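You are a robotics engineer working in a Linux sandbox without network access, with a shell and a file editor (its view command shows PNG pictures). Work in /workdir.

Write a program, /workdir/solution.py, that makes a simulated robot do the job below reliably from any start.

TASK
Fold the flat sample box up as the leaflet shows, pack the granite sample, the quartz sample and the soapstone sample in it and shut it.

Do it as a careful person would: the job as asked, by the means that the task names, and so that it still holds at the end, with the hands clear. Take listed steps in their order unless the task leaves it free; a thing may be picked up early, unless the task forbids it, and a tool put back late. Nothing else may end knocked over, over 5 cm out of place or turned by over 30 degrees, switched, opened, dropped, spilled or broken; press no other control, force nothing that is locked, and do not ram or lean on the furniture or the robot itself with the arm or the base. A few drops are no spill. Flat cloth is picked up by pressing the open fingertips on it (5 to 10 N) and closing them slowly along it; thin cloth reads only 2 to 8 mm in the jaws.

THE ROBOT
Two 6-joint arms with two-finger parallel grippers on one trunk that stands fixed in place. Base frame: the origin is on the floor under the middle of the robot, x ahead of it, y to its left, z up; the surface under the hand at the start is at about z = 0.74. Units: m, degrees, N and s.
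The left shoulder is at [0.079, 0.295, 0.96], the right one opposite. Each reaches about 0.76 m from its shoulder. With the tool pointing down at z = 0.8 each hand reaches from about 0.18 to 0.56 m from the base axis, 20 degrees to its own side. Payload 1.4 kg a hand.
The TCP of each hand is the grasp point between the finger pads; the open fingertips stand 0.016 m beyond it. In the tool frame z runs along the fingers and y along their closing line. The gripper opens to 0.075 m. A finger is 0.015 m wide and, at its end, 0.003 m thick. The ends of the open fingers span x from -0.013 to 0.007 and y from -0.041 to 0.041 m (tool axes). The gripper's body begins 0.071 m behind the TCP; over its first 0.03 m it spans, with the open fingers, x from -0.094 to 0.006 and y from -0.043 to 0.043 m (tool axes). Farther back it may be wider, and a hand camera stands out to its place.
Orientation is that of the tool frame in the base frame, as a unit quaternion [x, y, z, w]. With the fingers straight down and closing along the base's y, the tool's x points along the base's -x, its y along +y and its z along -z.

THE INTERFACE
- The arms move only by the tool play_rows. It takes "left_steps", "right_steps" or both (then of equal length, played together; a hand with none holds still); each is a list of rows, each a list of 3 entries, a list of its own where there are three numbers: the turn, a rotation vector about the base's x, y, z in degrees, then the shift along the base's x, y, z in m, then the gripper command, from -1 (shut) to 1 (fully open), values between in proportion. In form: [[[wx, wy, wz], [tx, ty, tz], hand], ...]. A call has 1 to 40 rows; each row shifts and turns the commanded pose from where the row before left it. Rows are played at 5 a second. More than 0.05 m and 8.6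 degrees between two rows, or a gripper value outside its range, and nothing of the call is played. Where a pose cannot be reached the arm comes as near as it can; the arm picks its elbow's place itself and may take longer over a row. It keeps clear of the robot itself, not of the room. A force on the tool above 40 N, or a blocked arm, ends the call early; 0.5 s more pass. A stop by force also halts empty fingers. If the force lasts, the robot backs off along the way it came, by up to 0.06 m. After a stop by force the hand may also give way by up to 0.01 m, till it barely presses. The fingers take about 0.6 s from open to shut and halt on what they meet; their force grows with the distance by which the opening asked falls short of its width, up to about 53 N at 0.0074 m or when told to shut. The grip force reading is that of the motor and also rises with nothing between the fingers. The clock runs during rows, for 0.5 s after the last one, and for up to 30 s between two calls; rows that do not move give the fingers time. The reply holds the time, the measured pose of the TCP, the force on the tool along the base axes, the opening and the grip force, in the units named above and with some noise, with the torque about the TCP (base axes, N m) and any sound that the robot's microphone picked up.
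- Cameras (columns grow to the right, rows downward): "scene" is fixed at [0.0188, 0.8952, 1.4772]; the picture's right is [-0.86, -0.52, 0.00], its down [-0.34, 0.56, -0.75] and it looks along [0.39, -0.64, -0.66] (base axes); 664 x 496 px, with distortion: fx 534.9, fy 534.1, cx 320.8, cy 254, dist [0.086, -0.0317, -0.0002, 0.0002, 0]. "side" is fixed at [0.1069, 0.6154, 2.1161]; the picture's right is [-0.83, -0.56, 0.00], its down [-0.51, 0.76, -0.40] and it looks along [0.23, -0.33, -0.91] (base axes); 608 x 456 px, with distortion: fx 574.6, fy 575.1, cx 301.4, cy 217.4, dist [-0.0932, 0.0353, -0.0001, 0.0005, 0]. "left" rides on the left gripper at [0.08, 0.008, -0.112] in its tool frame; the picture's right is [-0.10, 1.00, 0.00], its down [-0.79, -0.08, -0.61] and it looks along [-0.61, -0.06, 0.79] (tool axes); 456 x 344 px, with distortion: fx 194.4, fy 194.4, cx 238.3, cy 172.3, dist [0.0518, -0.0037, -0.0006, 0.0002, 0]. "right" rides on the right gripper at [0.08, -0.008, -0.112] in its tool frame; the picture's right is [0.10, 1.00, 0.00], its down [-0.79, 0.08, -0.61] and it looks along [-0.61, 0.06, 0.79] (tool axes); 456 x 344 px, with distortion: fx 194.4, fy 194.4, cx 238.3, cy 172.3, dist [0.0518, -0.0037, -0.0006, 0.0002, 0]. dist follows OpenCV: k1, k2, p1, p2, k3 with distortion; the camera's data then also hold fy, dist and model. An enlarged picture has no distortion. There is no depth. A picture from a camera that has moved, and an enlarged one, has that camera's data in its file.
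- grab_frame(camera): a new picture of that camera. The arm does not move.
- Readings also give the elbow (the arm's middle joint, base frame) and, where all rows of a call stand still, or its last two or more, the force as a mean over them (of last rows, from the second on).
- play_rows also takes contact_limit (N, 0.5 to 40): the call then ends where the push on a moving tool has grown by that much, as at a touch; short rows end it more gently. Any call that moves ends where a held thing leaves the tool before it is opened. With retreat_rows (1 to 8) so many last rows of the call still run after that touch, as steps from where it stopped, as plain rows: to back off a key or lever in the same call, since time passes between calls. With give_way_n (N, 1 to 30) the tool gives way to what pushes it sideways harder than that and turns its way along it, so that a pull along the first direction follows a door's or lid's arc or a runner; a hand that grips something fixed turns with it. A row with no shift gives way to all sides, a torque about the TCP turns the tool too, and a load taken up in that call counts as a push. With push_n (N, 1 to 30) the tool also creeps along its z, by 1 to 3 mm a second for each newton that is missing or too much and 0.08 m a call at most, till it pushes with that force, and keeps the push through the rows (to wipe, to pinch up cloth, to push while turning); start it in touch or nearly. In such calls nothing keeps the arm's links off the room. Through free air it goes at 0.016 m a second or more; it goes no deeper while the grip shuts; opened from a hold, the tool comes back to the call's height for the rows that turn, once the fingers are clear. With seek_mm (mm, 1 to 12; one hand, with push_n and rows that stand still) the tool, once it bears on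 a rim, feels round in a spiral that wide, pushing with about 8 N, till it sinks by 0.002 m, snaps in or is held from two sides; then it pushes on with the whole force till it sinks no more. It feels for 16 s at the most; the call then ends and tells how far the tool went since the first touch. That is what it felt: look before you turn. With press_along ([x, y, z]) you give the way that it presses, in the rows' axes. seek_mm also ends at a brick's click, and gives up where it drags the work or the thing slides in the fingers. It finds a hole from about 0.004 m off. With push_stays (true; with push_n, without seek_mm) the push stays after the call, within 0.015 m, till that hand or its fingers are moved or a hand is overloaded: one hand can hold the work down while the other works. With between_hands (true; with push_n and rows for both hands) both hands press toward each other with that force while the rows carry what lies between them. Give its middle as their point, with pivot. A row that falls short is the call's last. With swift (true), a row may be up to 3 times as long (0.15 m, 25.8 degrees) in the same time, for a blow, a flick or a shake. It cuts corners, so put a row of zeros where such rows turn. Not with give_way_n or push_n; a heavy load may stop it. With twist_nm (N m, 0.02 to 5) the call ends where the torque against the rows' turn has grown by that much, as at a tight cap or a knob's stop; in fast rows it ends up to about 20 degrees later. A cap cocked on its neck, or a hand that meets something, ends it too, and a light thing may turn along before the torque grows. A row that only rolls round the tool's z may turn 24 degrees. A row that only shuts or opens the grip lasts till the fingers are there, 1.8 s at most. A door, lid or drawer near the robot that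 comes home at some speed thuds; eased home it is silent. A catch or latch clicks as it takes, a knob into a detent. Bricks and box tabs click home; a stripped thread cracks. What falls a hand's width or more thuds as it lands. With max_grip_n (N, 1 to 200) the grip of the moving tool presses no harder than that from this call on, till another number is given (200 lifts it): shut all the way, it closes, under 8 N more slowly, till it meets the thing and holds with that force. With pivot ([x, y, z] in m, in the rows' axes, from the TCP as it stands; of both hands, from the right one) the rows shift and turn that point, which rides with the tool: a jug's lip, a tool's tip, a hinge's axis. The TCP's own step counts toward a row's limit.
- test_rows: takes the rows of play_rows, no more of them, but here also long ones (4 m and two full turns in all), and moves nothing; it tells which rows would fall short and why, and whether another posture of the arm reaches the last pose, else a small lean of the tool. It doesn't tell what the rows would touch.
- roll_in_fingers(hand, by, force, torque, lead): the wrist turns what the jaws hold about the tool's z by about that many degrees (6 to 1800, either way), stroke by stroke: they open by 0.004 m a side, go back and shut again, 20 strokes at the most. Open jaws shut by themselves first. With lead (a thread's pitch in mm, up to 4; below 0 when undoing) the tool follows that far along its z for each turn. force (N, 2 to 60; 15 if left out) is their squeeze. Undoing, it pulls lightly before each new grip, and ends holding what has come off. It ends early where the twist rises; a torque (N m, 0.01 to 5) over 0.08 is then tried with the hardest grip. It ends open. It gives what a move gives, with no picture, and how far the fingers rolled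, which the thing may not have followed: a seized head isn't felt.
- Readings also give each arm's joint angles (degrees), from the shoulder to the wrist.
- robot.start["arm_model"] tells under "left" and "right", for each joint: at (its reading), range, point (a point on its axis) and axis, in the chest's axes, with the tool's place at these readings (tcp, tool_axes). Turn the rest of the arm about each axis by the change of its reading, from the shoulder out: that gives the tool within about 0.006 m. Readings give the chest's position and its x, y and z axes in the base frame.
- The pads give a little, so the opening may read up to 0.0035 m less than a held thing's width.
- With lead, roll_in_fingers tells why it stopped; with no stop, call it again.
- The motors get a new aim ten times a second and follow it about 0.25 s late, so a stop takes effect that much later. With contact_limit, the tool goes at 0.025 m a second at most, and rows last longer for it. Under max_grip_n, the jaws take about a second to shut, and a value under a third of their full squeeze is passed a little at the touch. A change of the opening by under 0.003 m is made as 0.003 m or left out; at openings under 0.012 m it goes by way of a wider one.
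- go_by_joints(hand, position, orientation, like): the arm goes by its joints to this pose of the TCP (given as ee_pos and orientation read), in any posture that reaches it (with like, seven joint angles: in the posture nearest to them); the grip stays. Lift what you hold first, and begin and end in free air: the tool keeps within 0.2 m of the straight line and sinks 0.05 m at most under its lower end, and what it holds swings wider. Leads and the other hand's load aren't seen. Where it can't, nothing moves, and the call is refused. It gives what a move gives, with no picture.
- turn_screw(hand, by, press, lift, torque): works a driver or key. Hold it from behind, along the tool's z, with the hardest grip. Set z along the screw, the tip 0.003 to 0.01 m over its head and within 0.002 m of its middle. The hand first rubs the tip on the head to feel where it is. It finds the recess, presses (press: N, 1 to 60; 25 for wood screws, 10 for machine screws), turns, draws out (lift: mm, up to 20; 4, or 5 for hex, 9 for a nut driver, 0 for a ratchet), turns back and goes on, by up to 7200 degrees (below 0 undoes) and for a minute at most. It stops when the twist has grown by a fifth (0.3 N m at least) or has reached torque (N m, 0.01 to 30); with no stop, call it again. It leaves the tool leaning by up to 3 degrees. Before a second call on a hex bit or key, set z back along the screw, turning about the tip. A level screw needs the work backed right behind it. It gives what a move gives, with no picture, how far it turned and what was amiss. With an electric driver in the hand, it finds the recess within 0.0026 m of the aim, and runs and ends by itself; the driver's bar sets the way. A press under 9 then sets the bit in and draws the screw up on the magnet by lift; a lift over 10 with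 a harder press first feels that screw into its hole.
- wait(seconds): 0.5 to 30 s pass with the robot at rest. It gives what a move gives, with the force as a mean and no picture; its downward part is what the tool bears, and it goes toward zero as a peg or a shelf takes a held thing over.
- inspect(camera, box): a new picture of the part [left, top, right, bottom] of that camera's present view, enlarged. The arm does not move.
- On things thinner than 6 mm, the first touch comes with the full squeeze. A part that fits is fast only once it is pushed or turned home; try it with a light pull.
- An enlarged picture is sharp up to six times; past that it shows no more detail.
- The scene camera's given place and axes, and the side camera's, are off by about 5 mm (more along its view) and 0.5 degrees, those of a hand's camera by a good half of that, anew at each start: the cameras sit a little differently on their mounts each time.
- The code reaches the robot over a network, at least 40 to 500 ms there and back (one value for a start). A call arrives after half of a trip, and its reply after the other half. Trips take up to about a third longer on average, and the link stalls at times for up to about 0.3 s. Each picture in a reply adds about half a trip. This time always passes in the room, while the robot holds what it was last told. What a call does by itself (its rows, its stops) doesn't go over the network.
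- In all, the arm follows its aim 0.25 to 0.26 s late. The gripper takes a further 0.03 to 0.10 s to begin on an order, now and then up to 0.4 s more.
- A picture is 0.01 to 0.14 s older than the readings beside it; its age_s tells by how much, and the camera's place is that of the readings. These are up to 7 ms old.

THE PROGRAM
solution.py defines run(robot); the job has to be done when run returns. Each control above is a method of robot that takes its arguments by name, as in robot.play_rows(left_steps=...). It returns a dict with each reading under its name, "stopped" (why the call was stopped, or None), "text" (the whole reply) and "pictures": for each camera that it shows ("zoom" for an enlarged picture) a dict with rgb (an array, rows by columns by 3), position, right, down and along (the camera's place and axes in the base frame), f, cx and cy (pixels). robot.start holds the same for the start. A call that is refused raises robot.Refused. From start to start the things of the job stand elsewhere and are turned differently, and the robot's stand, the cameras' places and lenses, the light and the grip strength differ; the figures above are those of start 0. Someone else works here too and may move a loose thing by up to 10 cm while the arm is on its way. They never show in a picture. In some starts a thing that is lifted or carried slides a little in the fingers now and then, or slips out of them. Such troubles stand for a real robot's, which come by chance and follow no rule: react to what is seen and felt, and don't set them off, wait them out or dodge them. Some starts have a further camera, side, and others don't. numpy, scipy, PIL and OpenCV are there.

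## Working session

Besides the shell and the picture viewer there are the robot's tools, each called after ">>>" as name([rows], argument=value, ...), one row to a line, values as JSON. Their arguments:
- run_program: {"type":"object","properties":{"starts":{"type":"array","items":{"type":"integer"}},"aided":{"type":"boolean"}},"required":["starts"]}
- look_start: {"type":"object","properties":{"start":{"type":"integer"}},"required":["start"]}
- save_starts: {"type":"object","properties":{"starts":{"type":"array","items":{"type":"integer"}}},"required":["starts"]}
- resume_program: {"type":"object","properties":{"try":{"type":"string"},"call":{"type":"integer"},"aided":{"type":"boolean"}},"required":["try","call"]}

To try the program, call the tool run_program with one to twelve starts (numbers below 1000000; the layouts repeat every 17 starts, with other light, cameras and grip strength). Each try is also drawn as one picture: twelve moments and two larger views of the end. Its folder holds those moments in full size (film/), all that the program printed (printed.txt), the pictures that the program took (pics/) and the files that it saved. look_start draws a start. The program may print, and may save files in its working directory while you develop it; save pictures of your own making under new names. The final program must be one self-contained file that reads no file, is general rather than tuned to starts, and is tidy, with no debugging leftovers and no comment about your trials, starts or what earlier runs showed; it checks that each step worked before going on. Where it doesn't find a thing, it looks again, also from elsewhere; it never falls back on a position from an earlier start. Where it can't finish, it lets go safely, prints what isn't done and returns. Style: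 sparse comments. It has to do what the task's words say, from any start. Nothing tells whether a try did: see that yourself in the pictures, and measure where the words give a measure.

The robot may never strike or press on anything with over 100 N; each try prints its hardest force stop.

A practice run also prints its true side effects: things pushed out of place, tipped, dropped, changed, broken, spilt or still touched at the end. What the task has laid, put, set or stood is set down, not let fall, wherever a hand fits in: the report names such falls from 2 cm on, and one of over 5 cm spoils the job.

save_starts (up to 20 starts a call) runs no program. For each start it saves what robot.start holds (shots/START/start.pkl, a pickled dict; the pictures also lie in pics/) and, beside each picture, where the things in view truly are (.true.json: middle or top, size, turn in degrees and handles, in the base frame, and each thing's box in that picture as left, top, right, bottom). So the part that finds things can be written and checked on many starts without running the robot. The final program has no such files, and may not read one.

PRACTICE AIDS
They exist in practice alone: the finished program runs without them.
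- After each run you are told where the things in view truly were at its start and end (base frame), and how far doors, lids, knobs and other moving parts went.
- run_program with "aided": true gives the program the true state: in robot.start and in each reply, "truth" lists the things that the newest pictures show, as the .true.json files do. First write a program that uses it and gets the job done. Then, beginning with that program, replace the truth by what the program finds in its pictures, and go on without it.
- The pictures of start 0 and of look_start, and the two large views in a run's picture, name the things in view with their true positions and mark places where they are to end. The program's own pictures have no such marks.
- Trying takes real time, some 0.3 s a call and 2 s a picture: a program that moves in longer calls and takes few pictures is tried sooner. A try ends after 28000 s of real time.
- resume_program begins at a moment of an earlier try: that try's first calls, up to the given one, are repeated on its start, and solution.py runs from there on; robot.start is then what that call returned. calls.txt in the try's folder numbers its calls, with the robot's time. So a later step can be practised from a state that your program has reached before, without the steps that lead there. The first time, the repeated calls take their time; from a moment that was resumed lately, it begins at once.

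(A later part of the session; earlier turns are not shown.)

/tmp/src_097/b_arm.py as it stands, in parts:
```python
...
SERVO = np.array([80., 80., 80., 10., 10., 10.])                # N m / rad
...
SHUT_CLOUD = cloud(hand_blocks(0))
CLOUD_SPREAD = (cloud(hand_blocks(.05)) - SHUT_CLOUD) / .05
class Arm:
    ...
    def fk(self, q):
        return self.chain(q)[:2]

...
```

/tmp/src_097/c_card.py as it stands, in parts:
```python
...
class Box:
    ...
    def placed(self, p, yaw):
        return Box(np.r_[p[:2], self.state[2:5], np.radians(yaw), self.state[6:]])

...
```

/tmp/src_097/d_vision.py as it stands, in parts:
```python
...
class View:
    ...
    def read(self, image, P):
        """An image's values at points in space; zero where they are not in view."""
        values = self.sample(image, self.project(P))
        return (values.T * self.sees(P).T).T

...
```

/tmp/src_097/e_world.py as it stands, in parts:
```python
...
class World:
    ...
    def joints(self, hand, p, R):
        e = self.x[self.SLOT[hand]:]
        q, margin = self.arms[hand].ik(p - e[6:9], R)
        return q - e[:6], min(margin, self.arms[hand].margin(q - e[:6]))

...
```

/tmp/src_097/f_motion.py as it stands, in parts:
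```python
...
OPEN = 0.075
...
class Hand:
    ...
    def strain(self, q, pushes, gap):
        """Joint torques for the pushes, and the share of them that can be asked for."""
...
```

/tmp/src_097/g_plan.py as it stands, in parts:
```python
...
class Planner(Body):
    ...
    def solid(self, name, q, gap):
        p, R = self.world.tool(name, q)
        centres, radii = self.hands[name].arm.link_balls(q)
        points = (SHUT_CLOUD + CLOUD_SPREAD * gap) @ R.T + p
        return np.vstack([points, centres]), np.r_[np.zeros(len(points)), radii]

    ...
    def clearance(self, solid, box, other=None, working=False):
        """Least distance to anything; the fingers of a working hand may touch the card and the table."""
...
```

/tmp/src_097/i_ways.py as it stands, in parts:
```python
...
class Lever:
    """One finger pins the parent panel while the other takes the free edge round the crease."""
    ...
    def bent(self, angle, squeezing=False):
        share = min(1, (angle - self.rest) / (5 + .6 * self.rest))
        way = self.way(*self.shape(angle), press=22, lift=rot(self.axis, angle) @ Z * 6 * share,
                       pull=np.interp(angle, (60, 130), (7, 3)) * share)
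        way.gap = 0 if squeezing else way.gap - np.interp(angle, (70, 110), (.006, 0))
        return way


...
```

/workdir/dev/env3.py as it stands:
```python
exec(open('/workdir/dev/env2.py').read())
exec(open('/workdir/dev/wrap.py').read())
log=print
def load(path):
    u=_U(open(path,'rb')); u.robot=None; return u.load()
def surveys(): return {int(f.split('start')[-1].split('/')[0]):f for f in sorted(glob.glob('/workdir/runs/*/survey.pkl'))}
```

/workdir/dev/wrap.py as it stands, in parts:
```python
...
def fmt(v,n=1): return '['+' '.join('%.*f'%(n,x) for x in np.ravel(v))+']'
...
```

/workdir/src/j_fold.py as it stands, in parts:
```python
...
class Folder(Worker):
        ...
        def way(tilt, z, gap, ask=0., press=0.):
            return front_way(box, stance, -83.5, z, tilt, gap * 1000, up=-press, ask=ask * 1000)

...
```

```bash
cd /workdir && ./lg 097_start6 170 | grep -v "^   relax\|review\|  stone" | sed -n '/checkpoint 0/,/checkpoint 2/p' | head -70; cat > /tmp/e5.py <<'E'
exec(open('/workdir/dev/off.py').read())
B=load('/workdir/runs/097_start4/ck_449.pkl')[0]
box=B.box.placed(np.array([.355,.339]),174.)
H=B.hands['left']
for stance in ((0,8,1),(.025,0,1),(0,0,-1),(0,0,1)):
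    L=Lever(box,'right wing',stance,0)
    for w in (L.way(L.tilt,OPEN,press=20,seat=7),L.bent(0),Lever(box,'right wing',stance,60).bent(160)):
        q,m=B.world.joints('left',w.p,w.R); load,share=H.strain(q,w.pushes,w.gap); a=q+share*load/SERVO; p,R=H.arm.fk(a)
        print(stance,fmt(np.degrees(q),0),'m %.0f share %.2f'%(m,share),'aim',fmt(np.degrees(a),0),fmt(p,3),'minx %.3f'%(((SHUT_CLOUD+CLOUD_SPREAD*w.gap)@R[0]).min()+p[0]),'true minx %.3f'%(((SHUT_CLOUD+CLOUD_SPREAD*w.gap)@w.R[0]).min()+w.p[0]),'clear %.3f'%B.clearance(B.solid('left',q,w.gap),box,None,True))
E
OMP_NUM_THREADS=1 python3 /tmp/e5.py
```

```text
== checkpoint 0 find the blank (91s) call 21 t 35.2 | 
crease left left (0, -16, 1) 0.68
  bend left 0->27 #33 tip [-98 7 15] gap 44.8 sq 0 F [-7 -3 22] 3
  bend left 3->39 #46 tip [-103 8 22] gap 59.4 sq 9 F [-8 -2 24] 37
  bend left 12->71 #57 tip [-96 8 26] gap 51.8 sq 0 F [-9 -2 24] 68
  bend left 30->90 #67 tip [-91 8 24] gap 45.1 sq 0 F [-9 -3 23] 85
  bend left 40->150 #78 tip [-73 7 17] gap 16.7 sq 5 F [-4 0 23] 141
bench [0.383 0.318 -176.000] 0.65 cost 0.00 
drag left ('left', 0, 0, -1) 23 23 [0.089 -0.162 110.663]
  look #84 le 0.59  [-9 4 -1]   
crease right left (0, 0, 1) 0.78
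   #103 play_rows STOP stopped in row 1 (left hand): the arm was blocked (hand on something outside) {}
  bend right 0->9 #104 tip [110 0 7] gap 51.3 sq 13 F [9 -3 30] 9
   settle #110 bend [-7.8 0.5 -2.1]
   #112 play_rows STOP stopped in row 4 (left hand): the force on the tool passed its limit at 40 N {}
TROUBLE the left hand met too much resistance
   at #112 left=80 lfe=-1 lbe=-1
locate ['0.80']
crease right left (0, 0, 1) 0.79
   #145 play_rows STOP stopped in row 9 (left hand): the arm was blocked (hand on something outside) {}
TROUBLE the left hand met too much resistance
   at #145 left=80 lfe=-1 lbe=-1
locate ['0.80']
crease right left (0, 0, 1) 0.79
   #179 play_rows STOP stopped in row 1 (left hand): the arm was blocked (hand on something outside) {}
  bend right 2->11 #180 tip [113 -1 7] gap 61.3 sq 13 F [9 -4 32] 12
   settle #186 bend [-8.7 0.9 -1.6]
   #191 play_rows STOP stopped in row 1 (left hand): the arm was blocked (hand on something outside) {}
  bend right 3->39 #195 tip [105 -2 19] gap 59.7 sq 9 F [8 -1 27] 37
   #201 play_rows STOP stopped in row 1 (left hand): the force on the tool passed its limit at 40 N {}
   #205 play_rows   {'left hand out of reach, approached as far as the arm can': "row 8 (row 8: the arm would meet the robot's body; short by 0.003 m and 1.0 degrees)"}
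  bend right 16->75 #206 tip [98 1 23] gap 49.1 sq 0 F [8 0 16] 68
  look #209 lesc 0.74  [-4 -4 0] 26/32 sc 59 67 [20] OFF right=-6
   settle #212 bend [-6.6 -1.2 -1.1]
  bend right 26->86 #215 tip [90 -1 21] gap 45.9 sq 0 F [7 -1 18] 89
   #224 play_rows STOP stopped in row 3 (left hand): the force on the tool passed its limit at 40 N {}
TROUBLE the left hand met too much resistance
   at #224 left=79 lfe=-1 lbe=-1 right=44
locate ['0.76']
  look #250 rileleleleleleririscsi 0.76  [-3 -4 0] 37/44 sc 107 122 [28] OFF right=-7
crease right left (0, 0, 1) 0.79
   settle #255 bend [-6.1 -1.6 -0.7]
  bend right 37->147 #262 tip [83 -0 13] gap 11.9 sq 6 F [7 0 17] 136
  bend right 73->156 #273 tip [74 0 16] gap 13.5 sq 6 F [7 -1 16] 143
  look #276 lesc 0.76  [-4 -4 0] 80/84 sc 57 57 [76] OFF rbe=-15
== checkpoint 1 raise the side walls (773s) call 277 t 646.9 | left=79 lfe=-1 lbe=-1 right=84
ears {'left front ear': 0, 'left back ear': 12, 'right front ear': 0, 'right back ear': 12} 0.87
  ear 154 #289 tip [-87 -52 18] gap 20.0 sq 0 F [3 -0 -1] 153 89 84
  released #291 tip [-79 -90 17] gap 40.8 sq 0 F [4 2 1] 87 80 84
  ear 154 #305 tip [-91 56 20] gap 20.3 sq 0 F [2 2 1] 152 85 84
  released #307 tip [-81 92 17] gap 41.3 sq 0 F [4 -1 1] 87 80 84
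  ear 154 #318 tip [72 -96 21] gap 20.0 sq 0 F [3 -18 4] 39 80 102
  released #320 tip [88 -93 18] gap 41.0 sq 0 F [2 3 -0] 20 80 92
  look #323 lesc 0.63  [-4 -4 0] 92/19 sc 8 15 [20] OFF rfe=73
  ear 154 #331 tip [85 40 19] gap 20.3 sq 0 F [-2 2 -1] 6 80 97
  released #333 tip [95 85 17] gap 41.0 sq 0 F [5 -2 1] 8 80 101
  look #336 lesc 0.62  [-5 -4 0] 3/6 sc 3 14 [8] OFF rfe=74
  ear 162 #344 tip [82 34 20] gap 14.9 sq 0 F [-1 2 -2] 6 80 95
  released #346 tip [94 87 16] gap 41.3 sq 0 F [-2 -2 -1] 7 80 102
  look #349 lesc 0.59  [-5 -4 -0] -10/7 sc 3 14 [4] OFF rfe=75 rbe=-17
  ear 168 #357 tip [82 27 21] gap 11.1 sq 0 F [-2 0 -1] 9 80 84
  released #359 tip [88 89 20] gap 41.3 sq 0 F [-4 -2 -1] 14 79 98
  look #362 lesc 0.64  [-5 -3 0] 9/10 sc 4 19 [12] OFF rfe=76
  ear 168 #370 tip [81 33 18] gap 11.1 sq 0 F [-3 1 -0] 11 79 92
  released #372 tip [91 89 19] gap 41.0 sq 0 F [-1 -3 -1] 12 79 101
  look #375 lesc 0.27 NO [-36 2 6] 86/12 sc -1 11 [24] OFF rfe=76 rbe=74
  look #379 lescsi 0.58  [-5 -3 0] 13/12 sc 2 21 [16] OFF rfe=76
TROUBLE the right back ear does not stay folded
   at #379 front=-2 top=1 inner=1 left=79 lfe=87 lbe=87 right=84 rfe=16 rbe=12
locate ['0.73']
(0, 8, 1) [25 22 144 19 84 106] m 9 share 0.76 aim [25 26 146 20 90 107] [0.221 0.177 0.727] minx 0.170 true minx 0.174 clear 0.014
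(0, 8, 1) [25 23 143 19 84 106] m 9 share 0.96 aim [25 26 145 22 89 106] [0.213 0.180 0.727] minx 0.171 true minx 0.183 clear 0.023
(0, 8, 1) [18 54 93 75 76 97] m 13 share 0.70 aim [18 57 93 59 81 99] [0.334 0.139 0.719] minx 0.316 true minx 0.263 clear 0.031
(0.025, 0, 1) [24 21 143 24 91 104] m 10 share 0.96 aim [24 25 146 23 96 105] [0.222 0.203 0.729] minx 0.171 true minx 0.176 clear 0.017
(0.025, 0, 1) [23 21 143 24 91 104] m 11 share 1.00 aim [23 25 145 25 95 104] [0.217 0.202 0.732] minx 0.174 true minx 0.185 clear 0.025
(0.025, 0, 1) [17 54 92 78 84 96] m 10 share 0.66 aim [17 56 92 62 88 98] [0.338 0.165 0.721] minx 0.320 true minx 0.265 clear 0.021
(0, 0, -1) [45 29 130 30 92 -54] m 44 share 0.88 aim [45 33 131 24 85 -55] [0.238 0.149 0.726] minx 0.170 true minx 0.165 clear 0.005
(0, 0, -1) [45 29 129 30 92 -54] m 44 share 1.00 aim [45 33 131 26 84 -55] [0.233 0.154 0.728] minx 0.173 true minx 0.174 clear 0.014
(0, 0, -1) [32 60 79 83 76 -71] m 5 share 0.62 aim [32 62 79 67 77 -74] [0.338 0.128 0.718] minx 0.315 true minx 0.263 clear 0.031
(0, 0, 1) [29 22 141 25 91 110] m 5 share 0.84 aim [29 26 143 24 95 110] [0.222 0.180 0.729] minx 0.170 true minx 0.174 clear 0.014
(0, 0, 1) [29 22 141 25 91 109] m 5 share 1.00 aim [29 26 143 26 95 110] [0.215 0.182 0.730] minx 0.171 true minx 0.183 clear 0.023
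(0, 0, 1) [21 55 90 79 82 99] m 9 share 0.67 aim [20 57 90 63 86 102] [0.335 0.140 0.720] minx 0.317 true minx 0.263 clear 0.036
```

```bash
cd /workdir; ls; wc -l src/*.py dev/*.py; cat src/a_geom.py src/b_arm.py src/c_card.py
```

```text
__pycache__
dev
lg
mk.sh
pics
runs
shots
solution.py
src
start0
    78 src/a_geom.py
   135 src/b_arm.py
   137 src/c_card.py
   108 src/d_vision.py
   236 src/e_world.py
   110 src/e_z_room.py
   201 src/f_motion.py
    80 src/g_plan.py
   206 src/h_work.py
   177 src/i_ways.py
   388 src/j_fold.py
   350 src/k_job.py
    47 dev/crease.py
    50 dev/curl.py
     4 dev/ed.py
    10 dev/env.py
    21 dev/env2.py
     6 dev/env3.py
    62 dev/fold.py
    16 dev/front.py
     8 dev/front2.py
    65 dev/har.py
    16 dev/lib0.py
    80 dev/lib1.py
    31 dev/lib2.py
    97 dev/lib3.py
    28 dev/lib4.py
     8 dev/looks.py
    31 dev/off.py
    22 dev/pack0.py
    12 dev/sheet.py
    24 dev/show.py
    60 dev/shut.py
    68 dev/study.py
    23 dev/study2.py
   161 dev/tools.py
    76 dev/wrap.py
  3232 total
"""Fold the flat sample box, pack the three stone samples and shut it."""
import copy
import itertools
import re

import cv2
import numpy as np
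from scipy import ndimage
from scipy.sparse import csgraph, csr_matrix
from scipy.spatial.distance import cdist
from scipy.spatial.transform import Rotation

X, Y, Z = np.eye(3)
TABLE = 0.74
SIDE = {'left': -1, 'right': 1}
OTHER = {'left': 'right', 'right': 'left'}


class Trouble(Exception):
    pass


def unit(v):
    v = np.asarray(v, float)
    return v / np.linalg.norm(v, axis=-1, keepdims=True)


def norm(v):
    return np.linalg.norm(v, axis=-1)


def sin(deg):
    return np.sin(np.radians(deg))


def cos(deg):
    return np.cos(np.radians(deg))


def wrap(deg, period=360):
    return (deg + period / 2) % period - period / 2


def rexp(v):
    x, y, z = v
    a = max(np.sqrt(x * x + y * y + z * z), 1e-9)
    K = np.array([[0, -z, y], [z, 0, -x], [-y, x, 0]]) / a
    return np.eye(3) + np.sin(a) * K + (1 - np.cos(a)) * K @ K


def rlog(R):
    return Rotation.from_matrix(R).as_rotvec()


def rot(axis, deg):
    return rexp(unit(axis) * np.radians(deg))


def frame(z, y):
    z = unit(z)
    y = unit(y - z * (y @ z))
    return np.c_[np.cross(y, z), y, z]


def grid(*axes):
    return np.array(list(itertools.product(*axes)), float)


def inside(poly, P):
    a, b = poly, np.roll(poly, -1, 0)
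    x, y = P[:, :1], P[:, 1:2]
    cut = a[:, 0] + (b[:, 0] - a[:, 0]) * (y - a[:, 1]) / (b[:, 1] - a[:, 1] + 1e-12)
    return (((a[:, 1] > y) != (b[:, 1] > y)) & (x < cut)).sum(1) % 2 == 1


DOWN = frame(-Z, Y)


# ---------------------------------------------------------------- arm model

SERVO = np.array([80., 80., 80., 10., 10., 10.])                # N m / rad
GEAR = np.radians([.12, .12, .12, .5, .5, .5])                  # rad / N m, unseen by the motors
PLAY = np.radians([.2, .04, .02, .05, .1, .05])
FRICTION = np.radians([.25, .78, .55, .43, .42, .41])
TIP = 0.016


def hand_blocks(opening):
    """Convex blocks of the gripper in the tool frame, eight corners each."""
    def block(*levels):
        return np.vstack([grid(xs, ys, [z]) for z, xs, ys in levels]) / 1000
    g = opening * 500
    blocks = []
    for s in (1, -1):
        end = (16, (-7, 7), (s * g, s * (g + 3)))
        waist = (-12, (-30, 7), (s * g, s * (g + 7)))
        root = (-58, (-80, 7), (s * g, s * (g + 23)))
        rack = [(z, (-95, 7), (s * (g - 42), s * (g + 24))) for z in (-58, -72)]
        blocks += [block(end, waist), block(waist, root), block(*rack)]
    blocks.append(block(*[(z, (-94, 7), (-48, 48)) for z in (-71, -90)]))
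    blocks.append(block(*[(z, (-74, -14), (-30, 30)) for z in (-90, -195)]))
    blocks.append(block((-102, (-14, 90), (-22, 22)), (-142, (-14, 112), (-22, 22))))
    return blocks


def finger_distance(Q, opening):
    """Rough distance of points in the tool frame from the fingers."""
    x, y, z = Q.T
    width, thickness = (np.interp(z, (-.058, -.012, TIP), size) for size in ((.08, .03, .007), (.023, .007, .003)))
    y = abs(y) - opening / 2
    return np.max([z - TIP, -.06 - z, x - .007, .7 * (-x - width), y - thickness, -y], 0)


def cloud(blocks, spacing=.03):
    points = []
    for b in blocks:
        sizes = [norm(b[4] - b[0]), norm(b[6] - b[4]), norm(b[5] - b[4])]
        w = grid(*[np.linspace(0, 1, int(s / spacing) + 2) for s in sizes])
        w = w[((w == 0) | (w == 1)).any(1)]
        points.append(np.where(grid(*[(0, 1)] * 3)[None], w[:, None], 1 - w[:, None]).prod(2) @ b)
    return np.vstack(points)


SHUT_CLOUD = cloud(hand_blocks(0))
CLOUD_SPREAD = (cloud(hand_blocks(.05)) - SHUT_CLOUD) / .05


class Arm:
    """Base turn, three pitch joints, wrist yaw and roll."""
    HOME = np.radians([0, 0, 90, 0, 90, 0])

    def __init__(self, start, hand):
        model = start['arm_model'][hand]
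        self.joints = [i for i, a in enumerate(model['axis']) if norm(a) > .5]
        chest, origin = np.array(start['chest axes']).T, np.array(start['chest position'])
        self.limits = np.radians(model['range'])[self.joints]
        self.zero = np.radians(model['at'])[self.joints]
        self.points = np.array(model['point'])[self.joints] @ chest.T + origin
        self.axes = unit(np.array(model['axis'])[self.joints]) @ chest.T
        self.p0, self.R0 = chest @ model['tcp'] + origin, chest @ np.array(model['tool_axes']).T
        p, R, P, A = self.chain(self.HOME)
        p[1] = P[:, 1] = P[0, 1]
        self.zero, self.p0, self.R0, self.points, self.axes = self.HOME, p, np.round(R), P, np.round(A)
        self.wrist = self.R0.T @ (np.array([P[4, 0], P[0, 1], P[3, 2]]) - p)
        fore = P[3] - P[2]
        self.lengths = P[2, 2] - P[1, 2], norm(fore), P[4, 0] - P[3, 0]
        self.kink = np.arctan2(fore[2], fore[0])

    def chain(self, q):
        R, t, P, A = np.eye(3), np.zeros(3), [], []
        for p, a, d in zip(self.points, self.axes, q - self.zero):
            P.append(R @ p + t)
            A.append(R @ a)
            Q = rexp(a * d)
            t, R = R @ (p - Q @ p) + t, R @ Q
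        return R @ self.p0 + t, R @ self.R0, np.array(P), np.array(A)

    def fk(self, q):
        return self.chain(q)[:2]

    def ik(self, p, R):
        """Joint angles and the margin (degrees) to the nearest limit, negative when out of reach."""
        l1, l2, l3 = self.lengths
        W, z = p + R @ self.wrist, R[:, 2]
        d = W - self.points[0]
        r = unit([d[0], d[1], 0])
        yaw = np.arcsin(np.clip(z[1] * r[0] - z[0] * r[1], -1, 1))
        pitch = (np.arctan2(-z[2], z @ r) + np.pi / 2) % (2 * np.pi) - np.pi / 2
        a = d @ r - (self.points[1, 0] - self.points[0, 0]) - l3 * np.cos(pitch)
        b = W[2] - self.points[1, 2] + l3 * np.sin(pitch)
        c = (a * a + b * b - l1 * l1 - l2 * l2) / (2 * l1 * l2)
        elbow = np.arccos(np.clip(c, -1, 1))
        q2 = np.arctan2(a, b) - np.arctan2(l2 * np.sin(elbow), l1 + l2 * np.cos(elbow))
        q3 = elbow + self.kink
        n = r * np.sin(pitch) + Z * np.cos(pitch)
        roll = np.arctan2(n @ R[:, 1], -n @ R[:, 0])
        q = np.array([np.arctan2(r[1], r[0]) * self.axes[0, 2], q2, q3, pitch - q2 - q3 + np.pi / 2,
                      np.pi / 2 + yaw * self.axes[4, 2], roll * self.axes[5, 0]])
        return q, self.margin(q) if c < 1 else min(self.margin(q), 100 * (.92 - c))

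    def margin(self, q):
        return np.degrees(min((q - self.limits[:, 0]).min(), (self.limits[:, 1] - q).min(), (q[2] - self.kink - .25) / 2))

    def torque(self, q, pushes):
        """Joint torques for forces that the tool puts on the world, each at a point of the tool."""
        p, R, P, A = self.chain(q)
        return sum(((np.cross(p + R @ at - P, force) * A).sum(1) for at, force in pushes), np.zeros(6))

    def sag(self, q):
        p, R, P, A = self.chain(q)
        W = p + R @ self.wrist
        centres = np.array([P[0], (P[1] + P[2]) / 2, (P[2] + P[3]) / 2, (P[3] + P[4]) / 2, W, W + R @ [.01, 0, .07]])
        weights = np.array([0, 6, 10, 4.5, 4, 7.5])
        moments = np.cumsum((centres * weights[:, None])[::-1], 0)[::-1] - P * np.cumsum(weights[::-1])[::-1, None]
        return GEAR * (moments[:, 0] * A[:, 1] - moments[:, 1] * A[:, 0])

    def link_blocks(self, q):
        p, R, P, A = self.chain(q)
        W = p + R @ self.wrist
        blocks = []
        for a, b, across, r in ((P[1], P[2], A[1], .045), (P[2], P[3], A[1], .042), (P[3], P[4], A[1], .036),
                                (W, W + A[4] * .09, A[1], .034)):
            e = frame(b - a, across)
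            blocks.append(np.vstack([c + grid((-r, r), (-r, r), [0]) @ e.T for c in (a, b)]))
        return blocks

    def link_balls(self, q):
        p, R, P, A = self.chain(q)
        W, base = p + R @ self.wrist, np.r_[P[0, :2], .9]
        links = ((base, P[1], .06, 2), (P[1], P[2], .05, 6), (P[2], P[3], .045, 6), (P[3], P[4], .04, 3),
                 (W, W + A[4] * .07, .038, 3))
        return (np.vstack([np.linspace(a, b, n) for a, b, _, n in links]),
                np.concatenate([np.full(n, r) for _, _, r, n in links]))
# ---------------------------------------------------------------- the blank
# Box frame: u to the right, v toward the lid, origin under the middle of the floor panel.

THICK = 0.003


def cut_pattern():
    def both(half):
        return half + [(-u, v) for u, v in half[::-1]]
    panels = {
        'floor': ('', (0, 0), (1, 0), both([(96.2, -81.5), (96.2, 81.5)])),
        'front': ('floor', (0, -81.5), (-1, 0), both([(97.7, -125.3), (97.7, -87), (96.2, -81.5)])),
        'top': ('front', (0, -125.3), (-1, 0), both([(93.5, -131.3), (93.5, -125.3)])),
        'inner': ('top', (0, -131.3), (-1, 0),
                  both([(35.5, -173), (38.6, -176), (68.2, -176), (71.3, -173), (90.3, -173), (93.5, -131.3)])),
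        'back': ('floor', (0, 81.5), (1, 0), both([(96.2, 81.5), (96.2, 125)])),
        'lid': ('back', (0, 125), (1, 0), both([(92.4, 125), (92.4, 277)])),
        'flap': ('lid', (0, 277), (1, 0), both([(87.3, 277), (75, 311)]))}
    for name, s in SIDE.items():
        for part, parent, pivot, axis, outline in (
                ('', 'floor', (96.2, 0), (0, -s), [(96.2, -78.6), (139, -78.6), (139, 78.6), (96.2, 78.6)]),
                (' front ear', name, (118.5, -78.6), (-1, 0),
                 [(100, -134.3), (127, -134.3), (137, -115), (137, -78.6), (100, -78.6)]),
                (' back ear', name, (118.5, 78.6), (1, 0),
                 [(99.8, 78.6), (137, 78.6), (137, 108), (127, 127.7), (99.8, 127.7)]),
                (' wing', 'lid', (92.4, 205), (0, -s),
                 [(92.4, 130.8), (99.5, 132.3), (105, 135.9), (112, 143.3), (119.4, 154.5), (126.4, 168),
                  (126.4, 256), (92.4, 270)])):
            panels[name + part] = parent, (s * pivot[0], pivot[1]), axis, [(s * u, v) for u, v in outline][::s]
    names = list(panels)
    parent, pivot, axis, outline = zip(*panels.values())
    return (names, [names.index(p) if p else -1 for p in parent], np.c_[np.array(pivot) / 1000, np.zeros(len(names))],
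            np.c_[np.array(axis), np.zeros(len(names))], [np.array(o) / 1000 for o in outline])


NAMES, PARENT, PIVOT, AXIS, OUTLINE = cut_pattern()
PANEL = {name: i for i, name in enumerate(NAMES)}
EARS = [name for name in NAMES if 'ear' in name]
SLOTS = [np.array([(s * 34.5, -78), (s * 34.5, -73), (s * 71.7, -73), (s * 71.7, -78)][::s]) / 1000 for s in (1, -1)]
LOW, HIGH = (np.array([np.r_[end(o, 0), 0] for o in OUTLINE]) for end in (np.min, np.max))
CARRIED_BY = np.eye(len(NAMES))
for _i in range(1, len(NAMES)):
    CARRIED_BY[_i] += CARRIED_BY[PARENT[_i]]


def rim_pieces(length=.011):
    """Short pieces of all panel borders: panel, middle, outward normal, half length, hinge (0 for a cut edge)."""
    pieces = []
    for i, outline in enumerate(OUTLINE):
        for poly in [outline] + (SLOTS if i == 0 else []):
            for a, b in zip(poly, np.roll(poly, -1, 0)):
                span = norm(b - a)
                n, t = round(span / length), (b - a) / span
                for k in range(n):
                    p, out = a + (b - a) * (k + .5) / n, np.array([t[1], -t[0]])
                    mates = [max(i, j) for j in range(len(NAMES)) if (PARENT[j] == i or PARENT[i] == j)
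                             and inside(OUTLINE[j], (p + out * .0005)[None])[0]]
                    pieces.append((i, np.r_[p, 0], np.r_[out, 0], .4 * span / n, max(mates, default=0)))
    return [np.array(column) for column in zip(*pieces)]


def face_points(spacing=.028, inset=.005):
    """Points spread over the panels: panel and place."""
    points = []
    for i, outline in enumerate(OUTLINE):
        spans = zip(LOW[i, :2] + inset, HIGH[i, :2] - inset)
        P = grid(*[np.linspace(a, b, round((b - a) / spacing) + 1) for a, b in spans], [0])
        points += [(i, p) for p in P[inside(outline, P)]]
    return [np.array(column) for column in zip(*points)]


RIM_PANEL, RIM_POINT, RIM_NORMAL, RIM_HALF, RIM_HINGE = rim_pieces()
FACE_PANEL, FACE_POINT = face_points()


class Box:
    """The card in one state: position (3), tilt (2), yaw and the fold angles, in radians."""

    def __init__(self, state):
        self.state = np.array(state)
        self.p, self.yaw = self.state[:3], np.degrees(state[5])
        self.R = rexp([state[3], state[4], 0]) @ rexp(Z * state[5])
        self.u, self.v, self.up = self.R.T
        self.angle = dict(zip(NAMES[1:], np.degrees(state[6:])))
        Rs, ts = [self.R], [self.p + self.up * THICK / 2]
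        for i in range(1, len(NAMES)):
            R, Q = Rs[PARENT[i]], rexp(AXIS[i] * state[5 + i])
            Rs.append(R @ Q)
            ts.append(ts[PARENT[i]] + R @ (PIVOT[i] - Q @ PIVOT[i]))
        self.Rs, self.ts = np.array(Rs), np.array(ts)
        self.pivots = np.einsum('nij,nj->ni', self.Rs, PIVOT) + self.ts
        self.axes = np.einsum('nij,nj->ni', self.Rs, AXIS)

    def at(self, u, v, z=0.):
        return self.p + self.R @ [u, v, z]

    def on(self, name, u, v, z=0.):
        """A point of the flat pattern as its panel now stands."""
        return self.Rs[PANEL[name]] @ [u, v, z] + self.ts[PANEL[name]]

    def hinge(self, name):
        """Middle and axis of a crease, and the way its panel points when flat."""
        i = PANEL[name]
        return self.pivots[i], self.axes[i], np.cross(self.Rs[PARENT[i]][:, 2], self.axes[i])

    def folded(self, angles):
        state = self.state.copy()
        for name, deg in angles.items():
            state[5 + PANEL[name]] = np.radians(deg)
        return Box(state)

    def placed(self, p, yaw):
        return Box(np.r_[p[:2], self.state[2:5], np.radians(yaw), self.state[6:]])

    def faces(self):
        return np.einsum('nij,nj->ni', self.Rs[FACE_PANEL], FACE_POINT) + self.ts[FACE_PANEL]

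    def rim(self):
        return np.einsum('nij,nj->ni', self.Rs[RIM_PANEL], RIM_POINT) + self.ts[RIM_PANEL]

    def depth(self, eye, rays):
        """Distance along unit rays to the first panel that they meet."""
        nearest = np.full(len(rays), np.inf)
        for R, t, outline in zip(self.Rs, self.ts, OUTLINE):
            e, d = (eye - t) @ R, rays @ R
            s = (np.sign(e[2]) * THICK / 2 - e[2]) / (d[:, 2] + 1e-12)
            flat = e[:2] + d[:, :2] * s[:, None]
            k = np.flatnonzero((s > 0) & (s < nearest) & (flat > outline.min(0)).all(1) & (flat < outline.max(0)).all(1))
            k = k[inside(outline, flat[k])]
            nearest[k] = s[k]
        return nearest

    def distance(self, P):
        """Distances from the points to the card."""
        Q = (P - self.ts[:, None]) @ self.Rs
        beside = np.maximum(np.maximum(LOW[:, None] - Q, Q - HIGH[:, None]), 0)
        return np.sqrt((beside ** 2).sum(2).min(0)) - THICK / 2
```

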